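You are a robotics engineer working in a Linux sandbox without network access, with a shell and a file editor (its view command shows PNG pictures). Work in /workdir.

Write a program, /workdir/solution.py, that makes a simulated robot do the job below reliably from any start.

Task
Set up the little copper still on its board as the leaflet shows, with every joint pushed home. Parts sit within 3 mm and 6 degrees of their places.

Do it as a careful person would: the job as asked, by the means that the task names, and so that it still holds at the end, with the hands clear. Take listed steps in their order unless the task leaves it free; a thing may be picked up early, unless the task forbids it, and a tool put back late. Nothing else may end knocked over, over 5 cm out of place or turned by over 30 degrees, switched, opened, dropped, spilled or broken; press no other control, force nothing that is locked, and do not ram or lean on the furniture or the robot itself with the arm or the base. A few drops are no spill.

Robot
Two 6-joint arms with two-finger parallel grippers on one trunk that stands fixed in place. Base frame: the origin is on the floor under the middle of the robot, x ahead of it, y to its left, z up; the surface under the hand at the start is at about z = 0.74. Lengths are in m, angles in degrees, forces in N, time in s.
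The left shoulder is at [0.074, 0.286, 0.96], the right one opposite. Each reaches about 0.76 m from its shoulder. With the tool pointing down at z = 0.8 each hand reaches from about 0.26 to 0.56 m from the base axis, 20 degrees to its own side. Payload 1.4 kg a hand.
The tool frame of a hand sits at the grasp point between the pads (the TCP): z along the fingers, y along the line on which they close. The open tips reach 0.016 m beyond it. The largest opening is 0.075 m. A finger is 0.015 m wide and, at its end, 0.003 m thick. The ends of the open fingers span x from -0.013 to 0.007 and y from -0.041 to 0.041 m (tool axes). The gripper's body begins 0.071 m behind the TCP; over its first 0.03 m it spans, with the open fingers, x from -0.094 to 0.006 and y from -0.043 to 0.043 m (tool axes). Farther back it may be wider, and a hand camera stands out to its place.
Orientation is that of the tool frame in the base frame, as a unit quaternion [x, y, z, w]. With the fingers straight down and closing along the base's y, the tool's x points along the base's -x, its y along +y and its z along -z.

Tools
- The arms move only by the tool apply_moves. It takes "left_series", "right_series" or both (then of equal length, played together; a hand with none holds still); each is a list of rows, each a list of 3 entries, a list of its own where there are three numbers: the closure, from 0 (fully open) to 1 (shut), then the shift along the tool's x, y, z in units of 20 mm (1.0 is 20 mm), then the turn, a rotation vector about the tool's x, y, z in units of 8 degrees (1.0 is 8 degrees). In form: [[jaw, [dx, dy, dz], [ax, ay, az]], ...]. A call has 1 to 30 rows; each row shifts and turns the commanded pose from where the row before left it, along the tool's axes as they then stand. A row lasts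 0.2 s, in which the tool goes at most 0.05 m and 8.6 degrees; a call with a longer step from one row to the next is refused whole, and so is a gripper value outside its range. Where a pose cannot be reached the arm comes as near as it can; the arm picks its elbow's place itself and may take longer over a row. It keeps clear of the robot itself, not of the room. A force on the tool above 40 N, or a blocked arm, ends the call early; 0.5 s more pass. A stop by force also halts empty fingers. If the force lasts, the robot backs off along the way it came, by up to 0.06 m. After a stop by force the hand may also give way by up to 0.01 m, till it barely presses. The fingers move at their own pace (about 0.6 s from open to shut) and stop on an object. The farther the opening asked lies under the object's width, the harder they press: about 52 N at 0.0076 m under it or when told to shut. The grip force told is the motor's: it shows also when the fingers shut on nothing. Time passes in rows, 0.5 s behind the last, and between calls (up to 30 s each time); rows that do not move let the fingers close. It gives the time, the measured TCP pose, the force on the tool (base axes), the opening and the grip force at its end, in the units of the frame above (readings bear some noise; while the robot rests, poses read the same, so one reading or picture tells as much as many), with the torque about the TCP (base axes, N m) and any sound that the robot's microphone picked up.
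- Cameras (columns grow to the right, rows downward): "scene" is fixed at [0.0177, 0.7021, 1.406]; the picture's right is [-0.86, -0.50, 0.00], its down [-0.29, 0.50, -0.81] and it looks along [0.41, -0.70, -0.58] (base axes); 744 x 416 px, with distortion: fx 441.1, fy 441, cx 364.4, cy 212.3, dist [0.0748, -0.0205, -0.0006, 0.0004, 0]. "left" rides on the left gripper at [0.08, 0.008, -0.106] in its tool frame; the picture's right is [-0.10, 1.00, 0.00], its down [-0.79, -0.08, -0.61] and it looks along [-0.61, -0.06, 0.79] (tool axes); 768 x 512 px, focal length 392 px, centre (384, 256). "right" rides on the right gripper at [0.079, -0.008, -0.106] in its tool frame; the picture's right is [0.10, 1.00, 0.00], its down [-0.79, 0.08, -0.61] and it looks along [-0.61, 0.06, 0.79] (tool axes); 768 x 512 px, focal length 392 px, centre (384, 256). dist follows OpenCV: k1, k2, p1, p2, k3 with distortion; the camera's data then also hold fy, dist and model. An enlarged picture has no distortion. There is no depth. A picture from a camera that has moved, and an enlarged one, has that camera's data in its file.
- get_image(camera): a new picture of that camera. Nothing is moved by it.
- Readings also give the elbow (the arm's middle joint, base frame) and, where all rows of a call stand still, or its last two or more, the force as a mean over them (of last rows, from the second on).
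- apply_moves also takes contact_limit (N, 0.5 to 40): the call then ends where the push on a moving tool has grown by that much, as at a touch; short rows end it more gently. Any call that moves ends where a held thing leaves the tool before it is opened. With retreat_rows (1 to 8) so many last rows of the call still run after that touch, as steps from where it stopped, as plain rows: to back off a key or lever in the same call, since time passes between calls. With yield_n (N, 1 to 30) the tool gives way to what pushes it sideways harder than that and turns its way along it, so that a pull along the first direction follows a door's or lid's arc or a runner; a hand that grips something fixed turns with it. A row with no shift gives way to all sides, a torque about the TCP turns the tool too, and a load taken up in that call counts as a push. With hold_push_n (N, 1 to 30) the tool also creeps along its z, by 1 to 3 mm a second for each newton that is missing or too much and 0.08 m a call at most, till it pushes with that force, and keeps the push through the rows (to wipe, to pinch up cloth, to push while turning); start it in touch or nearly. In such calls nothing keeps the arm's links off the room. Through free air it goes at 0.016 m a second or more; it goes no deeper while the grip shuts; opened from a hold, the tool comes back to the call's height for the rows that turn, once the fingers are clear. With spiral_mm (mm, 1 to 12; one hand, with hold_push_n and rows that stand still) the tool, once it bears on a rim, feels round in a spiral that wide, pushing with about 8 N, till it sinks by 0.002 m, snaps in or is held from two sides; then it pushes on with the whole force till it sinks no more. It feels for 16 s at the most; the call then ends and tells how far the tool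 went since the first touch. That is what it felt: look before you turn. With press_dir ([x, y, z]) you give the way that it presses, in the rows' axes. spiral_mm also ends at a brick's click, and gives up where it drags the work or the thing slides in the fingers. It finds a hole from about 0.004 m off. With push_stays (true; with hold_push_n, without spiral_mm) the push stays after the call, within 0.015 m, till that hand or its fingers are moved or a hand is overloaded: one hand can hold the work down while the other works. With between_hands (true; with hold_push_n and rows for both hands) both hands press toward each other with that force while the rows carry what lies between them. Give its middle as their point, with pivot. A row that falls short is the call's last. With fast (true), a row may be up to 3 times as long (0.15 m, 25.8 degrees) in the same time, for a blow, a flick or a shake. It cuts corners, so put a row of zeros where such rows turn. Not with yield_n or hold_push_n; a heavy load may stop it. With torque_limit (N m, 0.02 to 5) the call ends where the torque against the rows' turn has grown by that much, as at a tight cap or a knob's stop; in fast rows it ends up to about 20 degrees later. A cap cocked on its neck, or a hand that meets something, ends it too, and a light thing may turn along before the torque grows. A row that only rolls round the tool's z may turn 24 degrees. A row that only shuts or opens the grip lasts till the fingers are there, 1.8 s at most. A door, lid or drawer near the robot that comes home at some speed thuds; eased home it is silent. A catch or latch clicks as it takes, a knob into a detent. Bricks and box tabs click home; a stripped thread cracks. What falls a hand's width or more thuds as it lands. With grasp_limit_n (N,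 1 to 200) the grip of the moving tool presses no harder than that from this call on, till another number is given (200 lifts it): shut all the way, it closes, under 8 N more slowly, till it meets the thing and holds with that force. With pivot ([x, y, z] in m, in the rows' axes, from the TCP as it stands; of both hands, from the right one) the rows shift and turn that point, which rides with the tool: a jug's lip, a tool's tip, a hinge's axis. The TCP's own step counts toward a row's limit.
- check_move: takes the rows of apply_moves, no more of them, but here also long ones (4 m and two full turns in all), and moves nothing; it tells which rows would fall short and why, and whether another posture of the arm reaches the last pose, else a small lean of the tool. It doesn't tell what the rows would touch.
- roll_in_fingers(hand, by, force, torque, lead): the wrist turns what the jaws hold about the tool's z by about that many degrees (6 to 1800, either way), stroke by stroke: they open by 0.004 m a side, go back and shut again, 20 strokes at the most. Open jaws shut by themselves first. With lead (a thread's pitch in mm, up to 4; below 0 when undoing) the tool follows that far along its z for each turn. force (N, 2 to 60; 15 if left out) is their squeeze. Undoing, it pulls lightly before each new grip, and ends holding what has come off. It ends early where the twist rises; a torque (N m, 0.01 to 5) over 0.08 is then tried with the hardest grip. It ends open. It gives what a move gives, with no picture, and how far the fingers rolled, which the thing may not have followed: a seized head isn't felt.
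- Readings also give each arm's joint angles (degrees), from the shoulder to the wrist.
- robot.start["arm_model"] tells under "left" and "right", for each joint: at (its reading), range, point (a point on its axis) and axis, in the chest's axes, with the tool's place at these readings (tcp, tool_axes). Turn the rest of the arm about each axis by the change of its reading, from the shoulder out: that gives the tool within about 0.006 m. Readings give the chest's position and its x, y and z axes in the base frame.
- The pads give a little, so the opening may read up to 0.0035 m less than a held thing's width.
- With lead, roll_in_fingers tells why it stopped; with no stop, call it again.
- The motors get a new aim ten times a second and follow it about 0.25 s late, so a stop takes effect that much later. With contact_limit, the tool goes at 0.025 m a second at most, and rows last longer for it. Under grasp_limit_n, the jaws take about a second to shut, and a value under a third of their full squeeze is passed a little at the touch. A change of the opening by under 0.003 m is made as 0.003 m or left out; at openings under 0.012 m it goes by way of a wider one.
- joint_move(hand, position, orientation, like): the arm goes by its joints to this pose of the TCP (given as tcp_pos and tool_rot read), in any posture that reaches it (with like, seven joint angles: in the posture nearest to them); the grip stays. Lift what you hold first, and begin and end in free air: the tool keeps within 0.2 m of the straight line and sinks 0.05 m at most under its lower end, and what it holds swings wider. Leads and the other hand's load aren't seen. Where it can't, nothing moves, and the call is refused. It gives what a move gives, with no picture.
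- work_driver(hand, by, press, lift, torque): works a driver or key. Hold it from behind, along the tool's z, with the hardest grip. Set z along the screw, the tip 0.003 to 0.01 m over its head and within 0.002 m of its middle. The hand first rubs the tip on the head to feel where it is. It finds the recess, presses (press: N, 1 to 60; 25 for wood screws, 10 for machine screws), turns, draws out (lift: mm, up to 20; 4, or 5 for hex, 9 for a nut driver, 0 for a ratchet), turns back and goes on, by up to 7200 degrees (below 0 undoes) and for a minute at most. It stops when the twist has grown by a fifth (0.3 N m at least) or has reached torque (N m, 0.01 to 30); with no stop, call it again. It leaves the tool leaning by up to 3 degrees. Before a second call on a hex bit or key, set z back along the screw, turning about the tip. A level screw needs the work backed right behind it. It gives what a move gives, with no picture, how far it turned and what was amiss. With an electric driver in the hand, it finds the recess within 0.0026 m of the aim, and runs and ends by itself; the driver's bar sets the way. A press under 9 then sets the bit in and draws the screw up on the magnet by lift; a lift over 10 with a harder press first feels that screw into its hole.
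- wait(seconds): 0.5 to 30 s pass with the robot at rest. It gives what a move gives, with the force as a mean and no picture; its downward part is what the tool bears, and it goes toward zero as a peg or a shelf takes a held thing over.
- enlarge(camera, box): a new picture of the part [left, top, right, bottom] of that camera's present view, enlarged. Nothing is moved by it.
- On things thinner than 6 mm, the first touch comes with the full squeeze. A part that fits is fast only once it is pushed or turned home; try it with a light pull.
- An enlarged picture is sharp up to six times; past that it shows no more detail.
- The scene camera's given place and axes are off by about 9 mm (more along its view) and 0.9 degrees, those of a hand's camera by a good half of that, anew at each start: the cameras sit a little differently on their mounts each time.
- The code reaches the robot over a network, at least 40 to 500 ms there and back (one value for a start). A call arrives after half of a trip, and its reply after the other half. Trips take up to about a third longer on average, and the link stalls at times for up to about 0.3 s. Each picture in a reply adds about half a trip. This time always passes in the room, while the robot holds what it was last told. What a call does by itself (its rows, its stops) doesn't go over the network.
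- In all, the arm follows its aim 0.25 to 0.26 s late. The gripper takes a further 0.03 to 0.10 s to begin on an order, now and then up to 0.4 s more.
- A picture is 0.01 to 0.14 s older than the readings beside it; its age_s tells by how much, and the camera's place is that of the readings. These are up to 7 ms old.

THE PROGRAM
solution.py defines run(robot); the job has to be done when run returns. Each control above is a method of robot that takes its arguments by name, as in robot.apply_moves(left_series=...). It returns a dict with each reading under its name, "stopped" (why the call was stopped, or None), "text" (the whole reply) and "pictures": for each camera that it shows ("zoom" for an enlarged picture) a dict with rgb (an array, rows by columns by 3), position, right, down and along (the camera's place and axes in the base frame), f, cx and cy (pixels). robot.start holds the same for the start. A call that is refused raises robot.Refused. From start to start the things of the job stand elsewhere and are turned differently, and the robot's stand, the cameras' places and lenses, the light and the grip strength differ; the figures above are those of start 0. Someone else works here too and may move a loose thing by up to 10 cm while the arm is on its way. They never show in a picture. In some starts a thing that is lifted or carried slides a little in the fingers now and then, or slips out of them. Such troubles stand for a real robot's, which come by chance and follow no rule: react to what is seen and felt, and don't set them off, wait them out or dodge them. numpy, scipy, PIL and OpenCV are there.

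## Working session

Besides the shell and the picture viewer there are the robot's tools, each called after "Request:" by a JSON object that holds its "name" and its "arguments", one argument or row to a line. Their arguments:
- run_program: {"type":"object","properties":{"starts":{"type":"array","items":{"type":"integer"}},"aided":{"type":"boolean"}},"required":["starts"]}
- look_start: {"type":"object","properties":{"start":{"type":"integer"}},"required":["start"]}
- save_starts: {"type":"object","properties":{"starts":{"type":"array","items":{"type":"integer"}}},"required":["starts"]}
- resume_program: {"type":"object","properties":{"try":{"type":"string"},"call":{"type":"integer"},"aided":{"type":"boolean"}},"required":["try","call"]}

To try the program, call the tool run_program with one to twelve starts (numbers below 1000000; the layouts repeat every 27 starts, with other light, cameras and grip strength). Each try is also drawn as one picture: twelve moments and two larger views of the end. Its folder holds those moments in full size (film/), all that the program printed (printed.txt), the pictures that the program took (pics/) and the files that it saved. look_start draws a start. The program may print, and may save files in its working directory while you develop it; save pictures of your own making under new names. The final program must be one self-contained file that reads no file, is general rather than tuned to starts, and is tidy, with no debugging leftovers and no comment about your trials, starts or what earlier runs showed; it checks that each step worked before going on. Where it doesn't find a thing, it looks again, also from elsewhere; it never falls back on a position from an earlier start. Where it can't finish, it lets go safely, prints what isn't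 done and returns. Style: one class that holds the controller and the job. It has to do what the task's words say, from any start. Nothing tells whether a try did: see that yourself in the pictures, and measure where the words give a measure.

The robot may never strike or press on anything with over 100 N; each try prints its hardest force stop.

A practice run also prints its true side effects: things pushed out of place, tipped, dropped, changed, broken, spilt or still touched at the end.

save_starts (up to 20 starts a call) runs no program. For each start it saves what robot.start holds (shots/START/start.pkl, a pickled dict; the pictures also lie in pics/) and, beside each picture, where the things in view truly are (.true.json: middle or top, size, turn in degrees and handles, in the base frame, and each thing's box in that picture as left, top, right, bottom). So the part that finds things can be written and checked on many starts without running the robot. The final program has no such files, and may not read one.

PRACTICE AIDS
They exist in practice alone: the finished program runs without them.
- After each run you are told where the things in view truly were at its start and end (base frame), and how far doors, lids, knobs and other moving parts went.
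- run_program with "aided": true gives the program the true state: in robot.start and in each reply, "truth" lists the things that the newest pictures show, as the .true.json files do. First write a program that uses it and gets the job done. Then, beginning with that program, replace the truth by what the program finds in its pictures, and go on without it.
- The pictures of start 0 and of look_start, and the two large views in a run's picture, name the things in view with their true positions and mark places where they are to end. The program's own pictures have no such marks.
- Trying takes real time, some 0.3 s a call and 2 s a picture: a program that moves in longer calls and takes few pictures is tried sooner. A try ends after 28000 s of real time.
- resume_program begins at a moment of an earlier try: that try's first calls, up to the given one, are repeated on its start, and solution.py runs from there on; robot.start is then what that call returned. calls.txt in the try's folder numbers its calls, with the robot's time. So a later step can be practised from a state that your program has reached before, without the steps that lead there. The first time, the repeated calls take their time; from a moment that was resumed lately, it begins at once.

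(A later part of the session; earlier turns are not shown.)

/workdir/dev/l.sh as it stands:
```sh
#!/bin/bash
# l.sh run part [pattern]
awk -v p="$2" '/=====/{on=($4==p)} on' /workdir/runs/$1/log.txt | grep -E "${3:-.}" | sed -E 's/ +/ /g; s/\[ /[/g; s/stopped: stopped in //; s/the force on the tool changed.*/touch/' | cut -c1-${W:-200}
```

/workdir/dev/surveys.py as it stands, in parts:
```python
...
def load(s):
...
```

```bash
cd /workdir; python3 - <<'EOF'
import cv2,numpy as np
a=cv2.imread('runs/014_start8/look121.jpg');b=cv2.imread('runs/014_start7/look132.jpg')
print(a.shape,b.shape)
cv2.imwrite('/tmp/a.jpg',a)
EOF
W=330 dev/l.sh 014_start8 dome | sed -n '/^\[713/,/^\[724/p;/^\[735/,/^\[756/p' | grep -v surprise | head -30;  W=300 dev/l.sh 014_start8 worm | sed -n '/^\[572/,/^\[575/p;/^\[589/,/^\[594/p' | grep -v finds; grep -A0 "574 800s. *call" runs/014_start8/log.txt; python3 - <<'EOF'
import pickle,numpy as np
T=pickle.load(open('/workdir/runs/014_start8/tape.pkl','rb'))[0]
for i in (572,573,591,719):
    print(i+1,T[i][0],T[i][2]['text'][:900].replace('\n',' | '))
EOF
```

```text
(1024, 1536, 3) (1536, 1536, 3)
[713 1004s] gripped dome width 58.8 of 60.0 [0.93 0.6 3.13 -0.41 -1.47 -1.36]
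[715 1006s] look 113 ['right'] dome:1055/0.26
[715 1006s] grip change [1.31 -0.01 -1.27] [0.46 1.32 -0.09] sd [0.48 0.28 0.62] [0.63 0.95 2.45] TRUE(715) dome rel [-260.61 21.94] z [32. 97.] tilt 3 yaw -133.0 est [-261.11 12.49] lean 18.2
[715 1006s] plan dome right table cost 3.79 legs 2 its 265 grasp [0. 0. 24.] w 60 tilt 29 q [26. 63. 49. 38. 82. -21.] -> [-11. 42. 91. 36. 88. -11.] goal [0.48 -0.38 0.74] lean 0
[718 1017s] look 114 ['right'] pipe:496/0.99 dome:777/0.21 neck:752/0.84
[718 1017s] grip change [-0.51 -0.02 0.04] [-0.18 0. -0.08] sd [0.54 0.39 0.75] [1.31 0.63 2.29] TRUE(718) dome rel [-229.39 393.48] z [31. 116.] tilt 21 yaw -171.0 est [-231.5 389.63] lean 34.9
[720 1022s] call apply_moves {} stopped: | right hand out of reach, approached as far as the arm can: row 2 (row 2: joint 4 at its end (1 is at the shoulder); short by 0.004 m and 2.0 degrees)
[721 1023s] call apply_moves {} stopped: | right hand out of reach, approached as far as the arm can: row 2 (row 2: joint 4 at its end (1 is at the shoulder); short by 0.003 m and 2.0 degrees)
[722 1024s] call apply_moves {} stopped: | right hand out of reach, approached as far as the arm can: row 2 (row 2: joint 4 at its end (1 is at the shoulder); short by 0.004 m and 2.0 degrees)
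[722 1024s] TROUBLE advance the right hand did not get to its place
[723 1025s] call apply_moves {} stopped: | right hand out of reach, approached as far as the arm can: row 4 (row 4: joint 4 at its end (1 is at the shoulder); short by 0.006 m and 0.0 degrees)
[723 1025s] plan dome right seat cost 1.73 legs 1 its 4 grasp [0. 0. 24.] w 60 tilt 18 q [-0. 55. 67. 65. 105. -38.] -> [58. 39. 72. 63. 114. -102.] goal [0.4 0.04 0.87] lean 0
[734 1043s] look 115 ['left', 'right'] boar:698/0.75 stan:377/0.17 pipe:355/0.95 ther:161/0.75 furn:54/0.71 dome:3375/0.19 boil:1844/0.59 siev:547/0.80 tub:749/0.70 neck:611/0.79
[734 1043s] grip change [1. -1.18 -2.31] [-1.83 -1.62 -0.34] sd [0.15 0.25 0.27] [0.78 0.31 2.45] TRUE(734) dome rel [-53.97 -6.3 ] z [178. 272.] tilt 57 yaw -7.0 est [-72.75 -1.29] lean 13.8
[734 1043s] line up dome h 48 miss [-13.21 5.3 5.72] [5.22 14.16 0.01]
[734 1043s] TROUBLE advance the dome has slid in the fingers
[735 1046s] plan dome right table cost 3.81 legs 2 its 197 grasp [0. 0. 24.] w 60 tilt 12 q [40. 33. 59. 75. 93. 110.] -> [25. 34. 103. 52. 90. -4.] goal [0.32 -0.18 0.74] lean 0
[735 1046s] plan dome right table cost 3.81 legs 2 its 197 grasp [0. 0. 24.] w 60 tilt 12 q [40. 33. 59. 75. 93. 110.] -> [25. 34. 103. 52. 90. -4.] goal [0.32 -0.18 0.74] lean 0
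[739 1060s] look 116 ['right'] boar:483/0.95 stan:315/0.87 pipe:494/0.88 ther:117/0.75 furn:25/1.00 dome:798/0.20 boil:47/1.00 neck:658/0.69 cup:56/0.82
[739 1060s] look 116 ['right'] boar:483/0.95 stan:315/0.87 pipe:494/0.88 ther:117/0.75 furn:25/1.00 dome:798/0.20 boil:47/1.00 neck:658/0.69 cup:56/0.82
[739 1060s] grip change [-0.35 0.03 1.35] [0.5 1.18 0.17] sd [0.47 0.48 1.17] [1.09 0.52 2.38] TRUE(739) dome rel [-47.62 224.03] z [46. 140.] tilt 42 yaw -140.0 est [-45.87 221.97] lean 9.3
[739 1060s] grip change [-0.35 0.03 1.35] [0.5 1.18 0.17] sd [0.47 0.48 1.17] [1.09 0.52 2.38] TRUE(739) dome rel [-47.62 224.03] z [46. 140.] tilt 42 yaw -140.0 est [-45.87 221.97] lean 9.3
[746 1070s] look 117 ['right'] boar:444/0.94 stan:412/0.86 pipe:371/0.89 ther:222/0.72 dome:625/0.01 tub:76/0.84 neck:559/0.51 cup:110/0.70
[746 1070s] look 117 ['right'] boar:444/0.94 stan:412/0.86 pipe:371/0.89 ther:222/0.72 dome:625/0.01 tub:76/0.84 neck:559/0.51 cup:110/0.70
[749 1078s] look 118 ['right'] boar:895/0.91 stan:284/0.89 pipe:353/0.94 ther:180/0.68 furn:384/0.72 boil:509/0.78 siev:172/0.72 tub:76/0.87 neck:369/0.61 cup:82/0.62
[749 1078s] look 118 ['right'] boar:895/0.91 stan:284/0.89 pipe:353/0.94 ther:180/0.68 furn:384/0.72 boil:509/0.78 siev:172/0.72 tub:76/0.87 neck:369/0.61 cup:82/0.62
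[752 1082s] look 119 ['right'] boar:485/0.83 stan:368/0.77 pipe:421/0.81 ther:131/0.57 tub:481/0.78 neck:437/0.78 cup:96/0.66 worm:163/0.53
[752 1082s] look 119 ['right'] boar:485/0.83 stan:368/0.77 pipe:421/0.81 ther:131/0.57 tub:481/0.78 neck:437/0.78 cup:96/0.66 worm:163/0.53
[755 1086s] look 120 ['right'] boar:790/0.82 stan:415/0.83 pipe:629/0.98 ther:164/0.26 furn:257/0.70 boil:193/0.81 siev:47/0.49 tub:578/0.61 neck:495/0.66 cup:189/0.53 worm:135/0.60
[755 1086s] look 120 ['right'] boar:790/0.82 stan:415/0.83 pipe:629/0.98 ther:164/0.26 furn:257/0.70 boil:193/0.81 siev:47/0.49 tub:578/0.61 neck:495/0.66 cup:189/0.53 worm:135/0.60
[572 793s] look 82 ['left'] boar:1224/0.80 stan:762/0.79 ther:102/0.61 furn:442/0.65 dome:197/0.61 boil:333/0.53 tub:1114/0.68 cup:222/0.53
[572 793s] left surprise [-0.17 -0.3 0.2 ] [-0.02 0.04 -0.12] F [-2.2 0.1 1.5] w 0.0
[572 793s] on seat worm len 1392 0.13@0.8 0.16@1.6 0.16@9.2 0.13@9.8 [0.14 0.05 1.6 ] [1.09 -1.16 0.06]
[574 800s] call apply_moves {} row 17 (left hand): the force on the tool passed its limit at 45 N (the readings are from after the | 
[574 800s] TROUBLE advance the left arm met something on its way
[577 804s] look 83 ['left'] boar:605/0.47 stan:353/0.63 pipe:387/0.95 ther:157/0.54 dome:151/0.50 siev:266/0.76 tub:677/0.67 neck:322/0.79
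[577 804s] left surprise [0.14 0.12 0.24] [-0. 0.11 0.01] F [-0.4 -0.6 0.1] w 0.0
[580 808s] look 84 ['left'] boar:750/0.78 stan:404/0.77 pipe:269/0.92 ther:38/0.79 furn:184/0.28 boil:84/0.84 tub:1068/0.70 bloc:124/0.86 neck:243/0.78
[580 808s] left surprise [-0.17 0.41 -0.07] [0.07 0.08 -0.04] F [0.6 -0.6 -0.8] w 0.0
[583 812s] look 85 ['left'] boar:1107/0.76 stan:495/0.82 pipe:322/0.93 ther:156/0.63 furn:431/0.53 dome:400/0.73 boil:1132/0.74 tub:1388/0.70 neck:286/0.62
[583 812s] left surprise [-0.26 -0.08 -0.09] [-0.08 0.15 0.03] F [1.1 -1.7 1.4] w 0.0
[583 812s] on seat worm len 680 0.15@1.7 0.13@4.4 0.14@6.1 0.08@11.9 [0.33 0.39 1.69] [-1.27 0.41 -0.01]
[586 819s] look 86 ['left'] boar:632/0.88 stan:184/0.87 pipe:470/0.95 ther:187/0.71 furn:326/0.48 boil:850/0.76 tub:902/0.80 neck:329/0.77
[586 819s] left surprise [0.33 0.5 0.08] [0.07 -0.06 0.07] F [0.7 -0.1 -0.3] w 0.0
[586 819s] on seat worm len 1278 0.10@0.3 0.10@3.9 0.09@6.3 0.08@8.2 [0.1 -0. 0.28] [0.7 0.91 0.01]
[589 825s] look 87 ['left'] boar:1066/0.80 stan:541/0.71 pipe:39/0.75 furn:320/0.65 dome:64/0.47 boil:358/0.58 tub:968/0.64 bloc:94/0.77 cup:52/0.79
[589 825s] look 87 ['left'] boar:1066/0.80 stan:541/0.71 pipe:39/0.75 furn:320/0.65 dome:64/0.47 boil:358/0.58 tub:968/0.64 bloc:94/0.77 cup:52/0.79
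[589 825s] left surprise [-0.02 0.13 -0.1 ] [0.07 0.01 -0.01] F [0.5 -1.2 -0.1] w 0.0
[589 825s] left surprise [-0.02 0.13 -0.1 ] [0.07 0.01 -0.01] F [0.5 -1.2 -0.1] w 0.0
[589 825s] on seat worm len 1448 0.11@1.4 0.11@3.8 0.10@5.4 0.07@7.8 [0.04 0.41 1.44] [0.29 1.88 -0.04]
[589 825s] on seat worm len 1448 0.11@1.4 0.11@3.8 0.10@5.4 0.07@7.8 [0.04 0.41 1.44] [0.29 1.88 -0.04]
[592 833s] call apply_moves {} row 3 (left hand): the force on the tool passed its limit at 43 N (the readings are from after the | 
[592 833s] call apply_moves {} row 3 (left hand): the force on the tool passed its limit at 43 N (the readings are from after the | 
[594 834s] look 88 ['left'] boar:512/0.97 stan:293/0.92 pipe:275/0.94 ther:177/0.69 furn:67/0.37 dome:334/0.63 boil:367/0.70 siev:257/0.81 tub:1272/0.78 neck:155/0.61
[594 834s] look 88 ['left'] boar:512/0.97 stan:293/0.92 pipe:275/0.94 ther:177/0.69 furn:67/0.37 dome:334/0.63 boil:367/0.70 siev:257/0.81 tub:1272/0.78 neck:155/0.61
[594 834s] left surprise [0.14 0.39 -0.09] [0.04 -0.03 0.25] F [1.3 -0.6 0.7] w 0.0
[594 834s] on seat worm len 1506 0.21@1.3 0.14@3.4 0.11@3.6 0.10@12.3 [0.04 -0.06 1.35] [0.19 -1.18 0. ]
[597 841s] look 89 ['left'] boar:595/0.48 stan:559/0.79 pipe:227/0.92 ther:89/0.55 furn:173/0.59 boil:297/0.60 tub:700/0.69 bloc:117/0.83 neck:243/0.75
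[597 841s] left surprise [-0.34 0.67 -0.23] [-0.01 0.03 -0.11] F [0.7 0. -0.1] w 0.0
[600 845s] look 90 ['left'] boar:1082/0.84 stan:669/0.86 pipe:96/0.87 ther:92/0.59 furn:451/0.63 dome:150/0.60 boil:328/0.55 tub:1175/0.71 neck:125/0.97 cup:181/0.57
[600 845s] left surprise [-0.14 -0.48 0.24] [-0.1 -0.02 0.02] F [0.3 -0.4 0.2] w 0.0
[600 845s] on seat worm len 1588 0.25@-0.7 0.13@2.6 0.08@6.2 0.06@12.6 [0.48 -0.68 -0.72] [0.29 -0.75 -0.01]
[603 850s] look 91 ['left'] boar:1098/0.88 stan:516/0.81 pipe:176/0.93 ther:131/0.64 furn:391/0.44 dome:68/0.62 boil:428/0.81 tub:1250/0.80 bloc:105/0.78 neck:115/0.95
[603 850s] left surprise [0.13 0.33 0.14] [-0.1 0.03 0.16] F [-1.5 1.5 -1. ] w 0.0
[606 854s] look 92 ['left'] boar:590/0.92 stan:252/0.96 ther:75/0.62 furn:277/0.42 dome:212/0.64 boil:1014/0.70 tub:1319/0.76 bloc:128/0.83
[606 854s] left surprise [0.23 -0.27 0.13] [-0.05 0.07 0.09] F [-1.1 2.6 0.2] w 0.0
[606 854s] on seat worm len 1783 0.29@-0.8 0.24@2.9 0.24@3.3 0.22@14.1 [-0.41 -0.14 -0.84] [0.07 -0.16 -0.07]
[609 861s] look 93 ['left'] boar:266/0.93 stan:441/0.81 pipe:385/0.94 ther:186/0.59 dome:303/0.75 boil:1285/0.78 tub:1409/0.73 bloc:40/0.83 neck:240/0.86
[609 861s] left surprise [-0.43 -0.08 -0.46] [0.08 0.02 0.06] F [1.5 -2.2 1. ] w 0.0
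[612 866s] look 94 ['left'] boar:1217/0.90 stan:643/0.84 pipe:241/0.94 ther:37/0.48 furn:411/0.50 boil:154/0.82 tub:1375/0.78 bloc:118/0.86 neck:172/0.92 cup:27/0.50
[612 866s] left surprise [0.12 0.01 0.14] [-0.14 -0.01 0.03] F [0. 0.6 1.1] w 0.0
[612 866s] on seat worm len 1681 0.57@-0.6 0.57@-0.6 0.17@5.6 0.15@12.3 [-0.8 -0.46 -0.62] [0.08 0.2 -0. ]
[612 866s] REFOUND worm views 12 picture 95 [273.2 66.02 825.76] lean 0 TRUE(612) worm rel [65.51 0.76] z [86. 168.] tilt 0 yaw -107.0 est [65.37 0.77] lean 0.3
[574 800s]    call apply_moves {} stopped: stopped in row 17 (left hand): the force on the tool passed its limit at 45 N (the readings are from after the | 
573 apply_moves t: 796.0 | left_tcp_pos: [0.3339, 0.1304, 0.8737] | left_tool_rot: [0.577, 0.773, -0.162, 0.208] | left_contact_force: [-1.2, -0.8, 0.0] | left_mean force: [-1.56, 0.31, 0.07] | left_moment: [0.02, 0.02, 0.04] | left_gripper_width: 0.0 | left_gripper_force: 24.2 | left_joint angles: [25.3, 4.2, 0.0, 126.7, 28.1, 67.2, -44.0] | left_elbow: [0.0961, 0.2829, 1.2228] | right_tcp_pos: [0.2254, -0.5358, 1.0896] | right_tool_rot: [0.447, 0.857, -0.115, 0.228] | right_contact_force: [-0.3, -0.2, 0.4] | right_mean force: [0.06, 0.19, 0.08] | right_moment: [0.05, 0.02, -0.03] | right_gripper_width: 0.0324 | right_gripper_force: 0.0 | right_joint angles: [-55.2, -9.6, 0.0, 90.0, 69.9, 89.6, 0.0] | right_elbow: [0.0459, -0.28, 1.2202] | left joints allow a turn about the tool's z of: [70.0, -170.0] | chest position: [0.0, -0.0002, 0.96] | chest axes: [[1.0, 0.0, 0.0], [0.0, 1.0, 0.0], [0.0, 0.0, 1.0]]
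574 apply_moves t: 800.3 | left_tcp_pos: [0.262, 0.0798, 0.9313] | left_tool_rot: [0.103, 0.995, 0.001, -0.002] | left_contact_force: [0.2, 0.3, 0.8] | left_moment: [0.03, 0.02, 0.0] | left_gripper_width: 0.0 | left_gripper_force: 0.1 | left_joint angles: [43.0, 15.1, 0.0, 98.7, 66.6, 89.9, 31.2] | left_elbow: [0.1249, 0.2403, 1.215] | right_tcp_pos: [0.2253, -0.5358, 1.0895] | right_tool_rot: [0.447, 0.857, -0.115, 0.228] | right_contact_force: [0.2, -0.7, 0.7] | right_moment: [0.01, -0.01, -0.01] | right_gripper_width: 0.0324 | right_gripper_force: 0.1 | right_joint angles: [-55.2, -9.6, 0.0, 90.1, 69.9, 89.6, 0.0] | right_elbow: [0.0459, -0.28, 1.2202] | left joints allow a turn about the tool's z of: [160.0, -90.0] | chest position: [0.0, -0.0002, 0.96] | chest axes: [[1.0, 0.0, 0.0], [0.0, 1.0, 0.0], [0.0, 0.0, 1.0]] | stops so far: 1, the hardest at 45 N | stopped in row 17 (left hand): the force on the tool passed its limit at 45 N (the 
592 apply_moves t: 833.2 | left_tcp_pos: [0.2526, 0.0834, 0.9288] | left_tool_rot: [-0.061, 0.998, 0.016, 0.029] | left_contact_force: [-0.1, 0.1, 1.8] | left_moment: [0.05, 0.04, -0.02] | left_gripper_width: 0.0 | left_gripper_force: 0.0 | left_joint angles: [43.7, 9.9, 0.0, 105.0, 64.2, 93.7, 50.7] | left_elbow: [0.1069, 0.2551, 1.22] | right_tcp_pos: [0.2251, -0.5356, 1.0891] | right_tool_rot: [0.447, 0.857, -0.115, 0.228] | right_contact_force: [0.2, -0.6, 1.6] | right_moment: [-0.02, -0.01, 0.0] | right_gripper_width: 0.0324 | right_gripper_force: 0.1 | right_joint angles: [-55.2, -9.7, 0.0, 90.2, 69.9, 89.6, 0.0] | right_elbow: [0.0459, -0.28, 1.2202] | left joints allow a turn about the tool's z of: [180.0, -60.0] | chest position: [0.0, -0.0002, 0.96] | chest axes: [[1.0, 0.0, 0.0], [0.0, 1.0, 0.0], [0.0, 0.0, 1.0]] | stops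 so far: 2, the hardest at 45 N | stopped in row 3 (left hand): the force on the tool passed its limit at 43 N (the
720 apply_moves t: 1021.7 | left_tcp_pos: [0.2243, 0.5357, 1.093] | left_tool_rot: [-0.447, 0.856, 0.12, 0.231] | left_contact_force: [0.2, -1.3, 0.2] | left_moment: [0.02, -0.02, 0.02] | left_gripper_width: 0.0248 | left_gripper_force: 0.0 | left_joint angles: [-55.2, -10.0, 0.0, 89.7, 70.1, 89.9, 0.0] | left_elbow: [0.0449, 0.279, 1.2201] | right_tcp_pos: [0.4721, -0.3787, 0.8111] | right_tool_rot: [0.013, 0.992, 0.006, -0.124] | right_contact_force: [2.5, -0.5, -1.4] | right_moment: [0.02, 0.03, 0.02] | right_gripper_width: 0.0586 | right_gripper_force: 52.5 | right_joint angles: [-9.4, 70.3, 0.0, 37.0, 86.9, 91.5, -7.8] | right_elbow: [0.325, -0.3442, 1.0491] | right hand out of reach, approached as far as the arm can: row 2 (row 2: joint 4 at its end (1 is at the shoulder); short by 0.004 m and 2.0 degrees) | right joints allow a turn about the tool's z of: [130.0, -110.0] | chest position: [0.0, -0.0002, 0.96] | chest axes: [[1.0, 0.0, 
```

View /tmp/a.jpg

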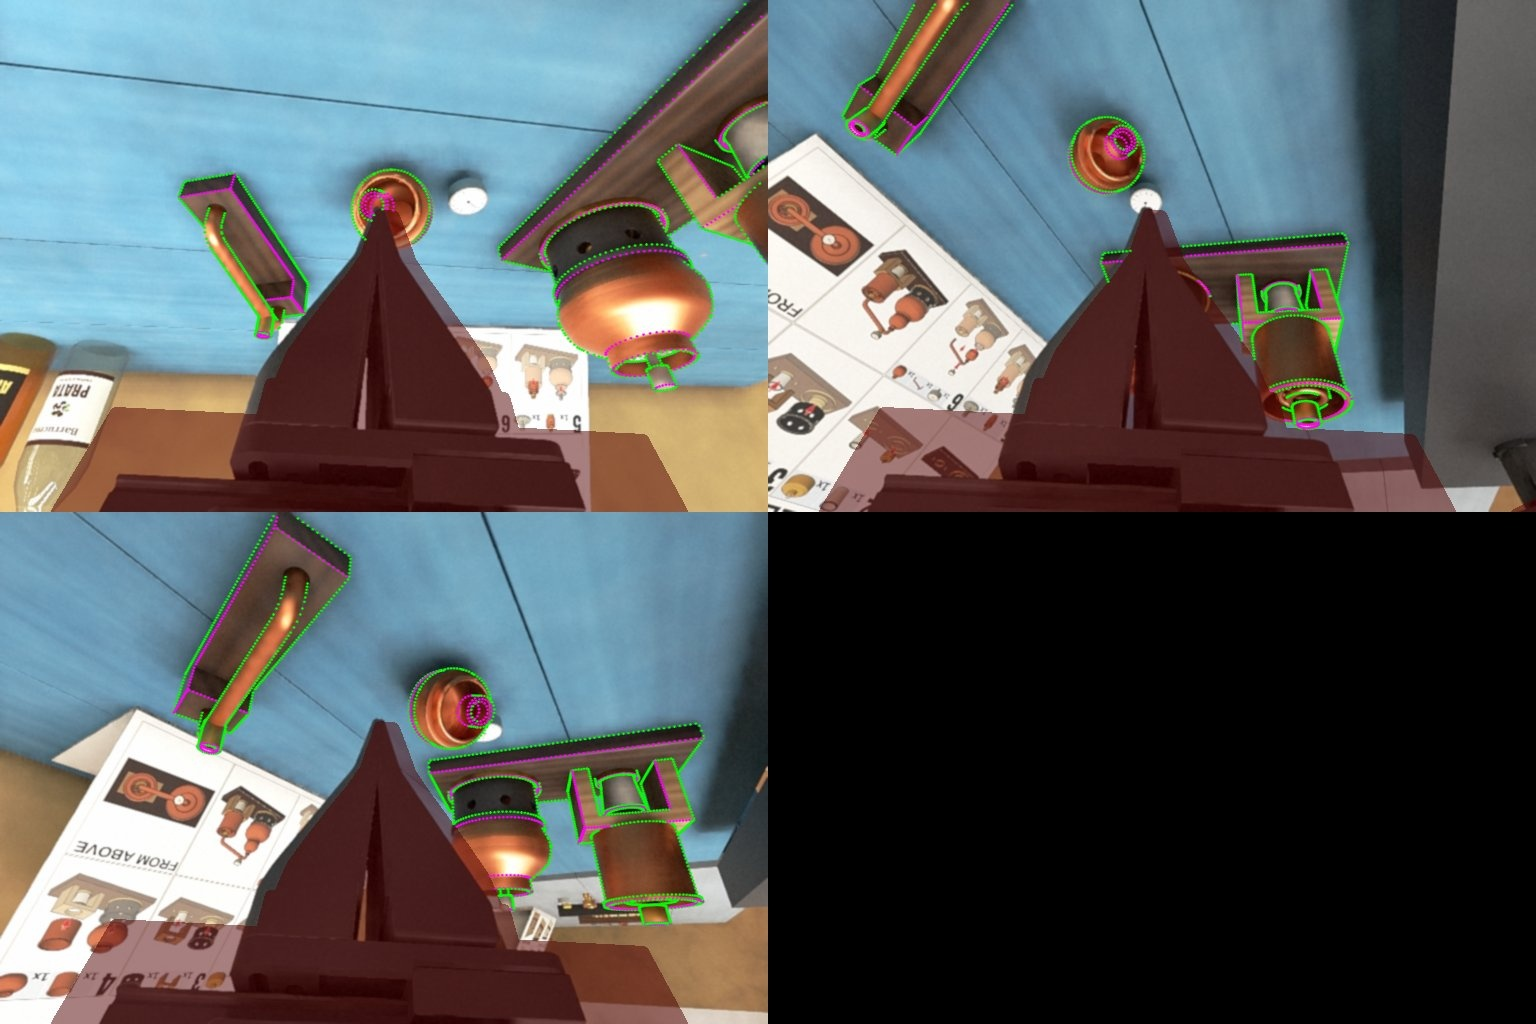

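```bash
cd /workdir && wc -l src/*.py && cat src/10_head.py src/20_shapes.py src/30_geom.py
```

```text
    21 src/10_head.py
    80 src/20_shapes.py
   279 src/30_geom.py
   286 src/40_vision.py
   242 src/50_arm.py
   112 src/60_parts.py
   115 src/70_find.py
   296 src/80_class.py
   191 src/82_survey.py
   113 src/83_plan.py
   223 src/84_handle.py
   106 src/86_job.py
   156 src/95_debug.py
  2220 total
"""Sets up the copper still on its board, in the order of the leaflet.

The arms' readings are only roughly right, so the work is guided by sight: shape models
of the parts are fitted to the edges in the pictures, together with the cameras' poses.
One hand holds a part while the other hand's camera watches it being lined up.
"""
from contextlib import contextmanager
from functools import lru_cache
from types import SimpleNamespace as Rec

import cv2
import numpy as np
from scipy.linalg import block_diag
from scipy.spatial import ConvexHull
from scipy.spatial.transform import Rotation

MM = 0.001
DEG = np.pi / 180
TABLE_Z = 0.74
UP = np.array([0.0, 0.0, 1.0])
BALL = np.array([v / np.linalg.norm(v) for v in np.mgrid[-1:2, -1:2, -1:2].reshape(3, -1).T if v.any()])

# Shapes, in mm, with the origin under the middle of the foot. A lathe is (centre, outline as
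# radius and height, rounding of its edges); a box is (low corner, high corner, rounding).
SHAPES = {
    "board": [
        ("box", (-128, -62, 0), (128, 62, 16.6), 1.8),
        ("lathe", (-65, 0), [(52.1, 16), (52.1, 24.5), (49.4, 24.5), (48, 22.7), (48, 16)], 0.3),
        ("lathe", (-65, 0), [(26.1, 16), (26.1, 24.5), (24.1, 24.5), (22.9, 22.8), (22.9, 16)], 0.3),
        ("lathe", (65, 0), [(20.1, 16), (20.1, 24.5), (18.1, 24.5), (16.9, 22.9), (16.9, 16)], 0.3),
        ("lathe", (27, 0), [(0, 16), (4, 16), (4, 25.7), (2, 28), (0, 28)], 0.3),
        ("lathe", (103, 0), [(0, 16), (4, 16), (4, 25.7), (2, 28), (0, 28)], 0.3)],
    "burner": [
        ("lathe", (0, 0), [(0, 0), (21, 0), (22, 1), (22, 19), (17, 23), (7, 23), (7, 29), (3, 29), (3, 35), (0, 35)], 0.3)],
    "cup": [
        ("lathe", (0, 0), [(0, 0), (15.2, 0), (16, 1), (16, 8), (19.8, 40.4), (20.4, 40.4), (20.4, 42.3), (16.4, 42.3),
                           (16.4, 40), (13, 4), (0, 4)], 0.4)],
    "furnace": [
        ("lathe", (0, 0), [(44, 0), (46, 0), (47, 1), (47, 46), (51, 46), (51, 52), (46, 52), (44, 50.2)], 0.5)],
    "stand": [
        ("box", (-46, -29, 52), (46, 29, 64), 0.7),
        ("box", (-46, -29, 0), (-30, 29, 52), 0.7),
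        ("box", (30, -29, 0), (46, 29, 52), 0.7),
        ("hole", (0, 0), [(20.8, 52), (22, 52), (22, 64), (20.8, 64)], 0.2)],
    "boiler": [
        ("lathe", (0, 0), [(0, 0), (41, 0), (43, 2), (43, 8), (48, 8), (48, 11), (50.2, 17.3), (52.5, 24.3), (53.4, 30.2),
                           (52.3, 36.5), (50.1, 43.6), (47, 48.7), (41.8, 53.4), (35, 58.5), (28, 63), (28, 76), (25, 76),
                           (25, 60.6), (20, 60.6), (20, 58), (48, 40), (40, 4), (0, 4)], 0.4)],
    "tub": [
        ("lathe", (0, 0), [(0, 0), (18.5, 0), (20, 1.5), (20, 7.4), (36.8, 7.4), (36.8, 73.5), (39, 73.5), (39, 76.9),
                           (34, 76.9), (34, 11.3), (5, 11.3), (5, 20.2), (3.3, 21.9), (0, 21.9)], 0.4)],
    "sieve": [
        ("lathe", (0, 0), [(0, 0), (23.2, 0), (24.2, 1), (24.2, 3.3), (23.2, 4.1), (4, 4.1), (4, 18), (7, 18), (7, 31.9),
                           (0, 31.9)], 0.3)],
    "worm": [
        ("lathe", (0, 0), [(5.5, 0), (18, 0), (18, 12), (5.5, 12)], 0.4),
        ("coil", (0, 0), [(14.5, 16), (22.2, 16), (22.2, 63), (14.5, 63)], 3.5),
        ("lathe", (0, 0), [(0, 67), (10.5, 67), (10.5, 82.2), (8.4, 82.2), (6.5, 80.3), (6.5, 70), (0, 70)], 0.4)],
    "dome": [
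        ("lathe", (0, 0), [(21, 0), (23.2, 0), (24.5, 1.3), (24.5, 8), (29, 8), (29, 11), (25, 11), (27.7, 15.2),
                           (29.5, 19.6), (30, 23.6), (29.1, 28.6), (27.6, 33.4), (24.8, 37.6), (19.5, 42), (10.5, 49),
                           (10.5, 61), (8.4, 61), (6.5, 59.1), (6.5, 49), (0, 49), (0, 45), (21, 30)], 0.4)],
    "neck": [
        ("lathe", (-65, 0), [(0, 21), (5, 21), (6, 22), (6, 33), (0, 33)], 0.3),
        ("lathe", (65, 0), [(0, 0), (5, 0), (6, 1), (6, 12), (0, 12)], 0.3),
        ("tube", [(-65, 33), (-65, 43), (-64, 49.5), (-59.8, 53.9), (-53, 54.1), (55.1, 37.6), (61.1, 34.3), (64.3, 28.2),
                  (65, 22), (65, 12)], 6.0),
        ("lathe", (-43.2, 0), [(0, 53), (7, 53), (7, 72.9), (5, 72.9), (3.5, 71.5), (3.5, 60), (0, 60)], 0.3)],
    "thermometer": [
        ("lathe", (0, 0), [(0, 0), (2.4, 0), (3.2, 0.8), (3.2, 13), (15, 13), (15, 24), (0, 24)], 0.5)],
    "pipe holder": [
        ("box", (-84, -22, 0), (84, 22, 18), 0.7),
        ("box", (-84, -22, 18), (-46, 22, 39), 0.7)],
    "block": [
        ("box", (-18, -18, 0), (18, 18, 18), 0.7),
        ("hole", (0, 0), [(4, 4), (5.5, 4), (5.5, 18), (4, 18)], 0.2)],
    "leaflet": [
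        ("hull", [(x, y, z) for x in (-210, 210) for y, z in ((-96, 0), (90, 0), (90, 265), (65, 265))], 0.0)],
    "bottle": [
        ("lathe", (0, 0), [(0, 0), (36, 0), (36, 170), (0, 170)], 1.0)],
    "bottles": [
        ("lathe", centre, [(0, 0), (48, 0), (48, 200), (28, 280), (0, 280)], 1.0) for centre in ((0, 0), (18, 90))],
    "unknown": [
        ("box", (150, -900, 0), (900, 900, 100), 0.0),
        ("box", (660, -900, 100), (900, 900, 280), 0.0)],
    "palm": [
        ("box", (-96, -44, -85), (6, 44, -59), 0.0),
        ("box", (-94, -16, -104), (-70, 16, -85), 0.0),
        ("lathe", (-44, 0), [(0, -196), (30, -196), (30, -85), (0, -85)], 0.0)],
    "lens": [
        ("box", (-15, -12, -127), (75, 12, -115), 0.0),
        ("box", (68, -22, -131), (97, 22, -102), 0.0)],
}

# A finger, in the tool's axes with its pad at y = 0: cross-sections as (z, x back, x front, y inner, y outer).
FINGER = [(16, -6.8, 3.6, 0.0, 2.6), (13, -9.7, 5.0, 0.0, 2.8), (6, -15.7, 5.2, 0.0, 3.8), (-2, -21.7, 5.5, 0.0, 5.1),
          (-12, -29.3, 5.5, 0.3, 6.9), (-22, -37.0, 6.0, 0.7, 10.5), (-32, -51.6, 6.0, 1.0, 14.8),
          (-42, -75.0, 6.0, 1.5, 19.1), (-50, -97.0, 6.0, 2.0, 22.1), (-59, -98.0, 6.0, 2.0, 23.5)]
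for _name, _sign in (("finger+", 1), ("finger-", -1)):
    SHAPES[_name] = [("hull", [(x, _sign * y, s[0]) for s in pair for x in s[1:3] for y in s[3:5]], 0.0)
                     for pair in zip(FINGER, FINGER[1:])]


# ---------------------------------------------------------------- poses

def norm(v):
    return np.linalg.norm(v, axis=-1)


def unit(v):
    return v / (np.linalg.norm(v, axis=-1, keepdims=True) + 1e-12)


def dot(a, b):
    return np.einsum("...i,...i->...", a, b)


def turn(vector):
    return Rotation.from_rotvec(np.reshape(vector, (-1, 3))).as_matrix().reshape(np.shape(vector)[:-1] + (3, 3))


def rotvec(matrix):
    return Rotation.from_matrix(matrix).as_rotvec()


def rot(axis, angle):
    """Rotation matrices about axis 0, 1 or 2, for one angle or an array of them."""
    angle = np.asarray(angle, float)
    out = np.zeros(angle.shape + (3, 3))
    a, b = (axis + 1) % 3, (axis + 2) % 3
    out[..., axis, axis] = 1
    out[..., a, a] = out[..., b, b] = np.cos(angle)
    out[..., b, a] = np.sin(angle)
    out[..., a, b] = -np.sin(angle)
    return out


def pose(rotation=np.eye(3), position=(0.0, 0.0, 0.0)):
    rotation, position = np.asarray(rotation, float), np.asarray(position, float)
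    out = np.zeros(np.broadcast_shapes(rotation.shape[:-2], position.shape[:-1]) + (4, 4))
    out[..., :3, :3], out[..., :3, 3], out[..., 3, 3] = rotation, position, 1
    return out


def inverse(frame):
    back = np.swapaxes(frame[..., :3, :3], -1, -2)
    return pose(back, -np.einsum("...ij,...j->...i", back, frame[..., :3, 3]))


def apply(frame, points):
    return points @ np.swapaxes(frame[..., :3, :3], -1, -2) + frame[..., None, :3, 3]


def shifted(frame, offset):
    return pose(frame[..., :3, :3], frame[..., :3, 3] + offset)


def nudged(frame, step):
    """The frame shifted and turned about its own origin, along the base's axes."""
    return pose(turn(step[..., 3:]) @ frame[..., :3, :3], frame[..., :3, 3] + step[..., :3])


def difference(frame, other):
    """The step by which nudged() takes other to frame."""
    return np.r_[frame[:3, 3] - other[:3, 3], rotvec(frame[:3, :3] @ other[:3, :3].T)]


def carried(offset):
    """The matrix that gives, for a step of a frame, the step of a frame fixed to it at this offset."""
    return np.block([[np.eye(3), np.cross(np.eye(3), offset).T], [np.zeros((3, 3)), np.eye(3)]])


def swing(a, b):
    """The smallest rotation that takes direction a to direction b."""
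    axis = np.cross(a, b)
    return turn(unit(axis if norm(axis) > 1e-9 else np.roll(a, 1)) * np.arctan2(norm(axis), a @ b))


def thinned(points, spacing):
    return points[np.unique(np.round(points / spacing), axis=0, return_index=True)[1]]


def standing(x, y, yaw=0.0, height=0.0):
    return pose(rot(2, yaw), (x, y, TABLE_Z + height))


def yaw_of(frame):
    return np.arctan2(frame[..., 1, 0], frame[..., 0, 0])


def lean_of(frame):
    return np.arccos(np.clip(frame[..., 2, 2], -1, 1))


def wrap(angle):
    return (angle + np.pi) % (2 * np.pi) - np.pi


# ---------------------------------------------------------------- shapes

def lathe_edges(centre, outline, rounding, kind, spacing):
    """Edge samples of a turned piece: its circular edges, and circles that carry its contour."""
    creases, contours = [], []
    corner = np.array(outline, float)
    side = np.roll(corner, -1, 0) - corner
    normal = unit(np.c_[side[:, 1], -side[:, 0]])
    for i, (r, z) in enumerate(corner):
        if kind == "hole" and r > corner[:, 0].min() + 0.5:
            continue
        before, after = normal[i - 1], normal[i]
        if r > 0:
            bend = np.arctan2(before[0] * after[1] - before[1] * after[0], before @ after)
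            radius = rounding if bend > 0 else 0.0
            middle = (r, z) - radius * (before + after) / (1 + before @ after)
            phi = np.linspace(0, 2 * np.pi, max(12, int(2 * np.pi * r / spacing)), endpoint=False)
            out = np.c_[np.cos(phi), np.sin(phi), 0 * phi]
            lift = lambda v: v[0] * out + v[1] * UP
            inner = 0.0 if kind == "coil" else np.clip(abs(bend) / DEG / 60 - 0.4, 0, 1) * (1.0 if bend > 0 else 0.5)
            creases.append(np.c_[lift(middle) + (*centre, 0), np.cross(UP, out), lift(before), lift(after),
                                 np.tile([radius, 2 * np.pi * r / len(phi), inner, bend > 0], (len(phi), 1))])
        if after[0] > 0.05 and kind != "hole":
            count = max(1, int(norm(side[i]) / spacing + 0.5))
            for k in range(count):
                r_k, z_k = corner[i] + side[i] * (k + 0.5) / count
                contours.append([*centre, z_k, *UP, r_k, *after, norm(side[i]) / count])
    return creases, contours


def hull_edges(hull, rounding, spacing):
    creases = []
    for i, (face, others) in enumerate(zip(hull.simplices, hull.neighbors)):
        for k, j in enumerate(others):
            before, after = hull.equations[i, :3], hull.equations[j, :3]
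            if j > i and before @ after < 0.9999:
                a, b = hull.points[np.delete(face, k)]
                count = max(1, int(norm(b - a) / spacing))
                along = a + np.outer((np.arange(count) + 0.5) / count, b - a)
                inner = 0.5 * (before @ after < 0.8) / (1 + rounding)
                creases.append(np.c_[along - rounding * (before + after) / (1 + before @ after), np.tile(
                    [*unit(b - a), *before, *after, rounding, norm(b - a) / count, inner, 1], (count, 1))])
    return creases


@lru_cache(None)
def lathe_field(outline):
    """Signed distance to a turned piece, over radius and height, in cells of 0.25 mm."""
    corner = np.array(outline, float)
    low = corner[:, 1].min() - 4
    mask = np.zeros((int(4 * (corner[:, 1].max() + 4 - low)), int(4 * (corner[:, 0].max() + 4))), np.uint8)
    cv2.fillPoly(mask, [np.int32(np.round((corner - (0, low)) * 64))], 1, shift=4)
    field = [cv2.distanceTransform(m, cv2.DIST_L2, cv2.DIST_MASK_PRECISE) for m in (1 - mask, mask)]
    return low, (field[0] - field[1] + mask) / 4


def piece_distance(piece, p):
    if piece[0] == "hull":
        return (p @ piece[1][:, :3].T + piece[1][:, 3]).max(-1)
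    if piece[0] == "tube":
        line = np.array([(x, 0, z) for x, z in piece[1]])
        best = np.inf
        for a, b in zip(line, line[1:]):
            along = np.clip((p - a) @ (b - a) / ((b - a) @ (b - a)), 0, 1)
            best = np.minimum(best, norm(p - a - along[..., None] * (b - a)))
        return best - piece[2]
    r = np.hypot(p[..., 0] - piece[1][0], p[..., 1] - piece[1][1])
    if piece[0] == "hole":
        return np.maximum(r - piece[2][0][0], piece[2][0][1] - 1 - p[..., 2])
    low, field = lathe_field(tuple(piece[2]))
    row, column = (p[..., 2] - low) * 4, r * 4
    row_in, column_in = np.clip(row, 0, field.shape[0] - 1), np.minimum(column, field.shape[1] - 1)
    return field[(row_in + 0.5).astype(int), (column_in + 0.5).astype(int)] + np.hypot(row - row_in, column - column_in) / 4


def distance(shape, points):
    """Signed distance (m) of points, given in the shape's own frame, from its surface."""
    best = np.inf
    for piece in shape.pieces:
        d = piece_distance(piece, points / MM)
        best = np.maximum(best, -d) if piece[0] == "hole" else np.minimum(best, d)
    return best * MM


def build_shape(spec):
    pieces, found = [], []
    for piece in spec:
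        kind, contours, corners = piece[0], [], None
        if kind == "box":
            corners = [(x, y, z) for x, y, z in np.stack(np.meshgrid(*zip(piece[1], piece[2])), -1).reshape(-1, 3)]
        if kind in ("box", "hull"):
            hull = ConvexHull(np.array(corners or piece[1], float))
            creases = hull_edges(hull, piece[-1], max(2.5, np.ptp(hull.points, axis=0).max() / 60))
            piece = ("hull", np.unique(hull.equations.round(6), axis=0))
        elif kind == "tube":
            line, creases = np.array([(x, 0, z) for x, z in piece[1]]), []
            for a, b in zip(line, line[1:]):
                count = max(1, int(norm(b - a) / 2.5))
                contours += [[*(a + (b - a) * (k + 0.5) / count), *unit(b - a), piece[2], 1, 0, norm(b - a) / count]
                             for k in range(count)]
        else:
            widest = max(r for r, _ in piece[2])
            creases, contours = lathe_edges(*piece[1:], kind, float(np.clip(widest / 12, 1.5, 4)))
        pieces.append(piece)
        found.append((np.vstack(creases or [np.zeros((0, 16))]), np.reshape(contours, (-1, 10)), 0.15 if kind == "coil" else 1.0))
    creases, contours = [], []
    for i, (crease, contour, trust) in enumerate(found):
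        edge = crease[:, :3] + crease[:, 12:13] * unit(crease[:, 6:9] + crease[:, 9:12])
        bare = np.ones(len(crease), bool)
        for j, other in enumerate(pieces):
            if j != i and other[0] != "hole" and pieces[i][0] != "hole":
                bare &= piece_distance(other, edge) > 0.4
        creases.append(np.c_[crease[bare], np.full(bare.sum(), trust)])
        contours.append(np.c_[contour, np.full(len(contour), trust)])
    creases, contours = np.vstack(creases), np.vstack(contours)
    creases[:, [0, 1, 2, 12, 13]] *= MM
    contours[:, [0, 1, 2, 6, 9]] *= MM
    skin = creases[:, :3] + creases[:, 12:13] * unit(creases[:, 6:9] + creases[:, 9:12])
    phi = np.linspace(0, 2 * np.pi, 16, endpoint=False)[:, None, None]
    across = unit(np.cross(contours[:, 3:6], (0, 1, 0)))
    hoops = contours[:, :3] + contours[:, 6:7] * (np.cos(phi) * across + np.sin(phi) * (0, 1, 0))
    skin = np.vstack([skin, hoops.reshape(-1, 3)])
    low, high = skin.min(0), skin.max(0)
    return Rec(pieces=pieces, creases=creases, contours=contours, skin=skin, coarse=thinned(skin, 8 * MM),
               low=low, high=high, middle=(low + high) / 2, radius=norm(skin - (low + high) / 2).max())


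@lru_cache(None)
def shape_of(name):
    return build_shape(SHAPES[name])


def outline_of(shape, eye):
    """The edges that a shape offers to an eye in its own frame, hidden ones included.

    Gives points, normals across the edge, lengths as seen (0 for no edge), trust, and which are contours.
    """
    c = shape.creases
    ray = unit(eye - c[:, :3])
    across = np.cross(c[:, 3:6], ray)
    seen = norm(across) * c[:, 13]
    outward = unit(c[:, 6:9] + c[:, 9:12])
    across = unit(across) * np.sign(dot(across, outward) + 1e-12)[:, None]
    front1, front2 = dot(c[:, 6:9], ray), dot(c[:, 9:12], ray)
    rim = ((front1 > 0) != (front2 > 0)) & (c[:, 15] > 0)
    trust = np.where(rim, 1.0, c[:, 14] * ((front1 > 0) & (front2 > 0))) * c[:, 16]
    points = [c[:, :3] + c[:, 12:13] * np.where(rim[:, None], across, outward)]
    normals, lengths, trusts, rims = [across], [seen * (trust > 0)], [trust], [rim]
    c = shape.contours
    axis, to_eye = c[:, 3:6], eye - c[:, :3]
    height = dot(to_eye, axis)
    flat = to_eye - height[:, None] * axis
    cos = (c[:, 6] - c[:, 8] / c[:, 7] * height) / (norm(flat) + 1e-12)
    for sign in (1, -1):
        out = cos[:, None] * unit(flat) + sign * np.sqrt(np.clip(1 - cos ** 2, 0, 1))[:, None] * np.cross(axis, unit(flat))
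        points.append(c[:, :3] + c[:, 6:7] * out)
        normals.append(c[:, 7:8] * out + c[:, 8:9] * axis)
        slope = c[:, 7:8] * axis - c[:, 8:9] * out
        lengths.append(c[:, 9] * (abs(cos) < 1) * np.maximum(norm(np.cross(slope, unit(to_eye))), 0.3))
        trusts.append(c[:, 10])
        rims.append(np.ones(len(c), bool))
    return np.vstack(points), np.vstack(normals), np.concatenate(lengths), np.concatenate(trusts), np.concatenate(rims)


def blocked(shape, frame, points, eye, margin):
    """Which of the lines of sight from the points to the eye run through the shape."""
    back = inverse(frame)
    points, eye = apply(back, points), apply(back, eye[None])[0]
    ray, reach = unit(eye - points), norm(eye - points)
    ray = np.where(abs(ray) < 1e-9, 1e-9, ray)
    pad = max(margin, 0) + MM
    ends = np.stack([(shape.low - pad - points) / ray, (shape.high + pad - points) / ray])
    at, stop = np.maximum(ends.min(0).max(1), MM), np.minimum(ends.max(0).min(1), reach)
    hit = np.zeros(len(points), bool)
    todo = np.flatnonzero(at < stop)
    while len(todo):
        steps = at[todo, None] + np.arange(6) * 1.2 * MM
        d = distance(shape, points[todo, None] + steps[..., None] * ray[todo, None]) - margin
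        hit[todo] = d.min(1) < 0
        at[todo] = steps[:, -1] + np.maximum(d[:, -1] * 0.7, 1.2 * MM)
        todo = todo[~hit[todo] & (at[todo] < stop[todo])]
    return hit
```

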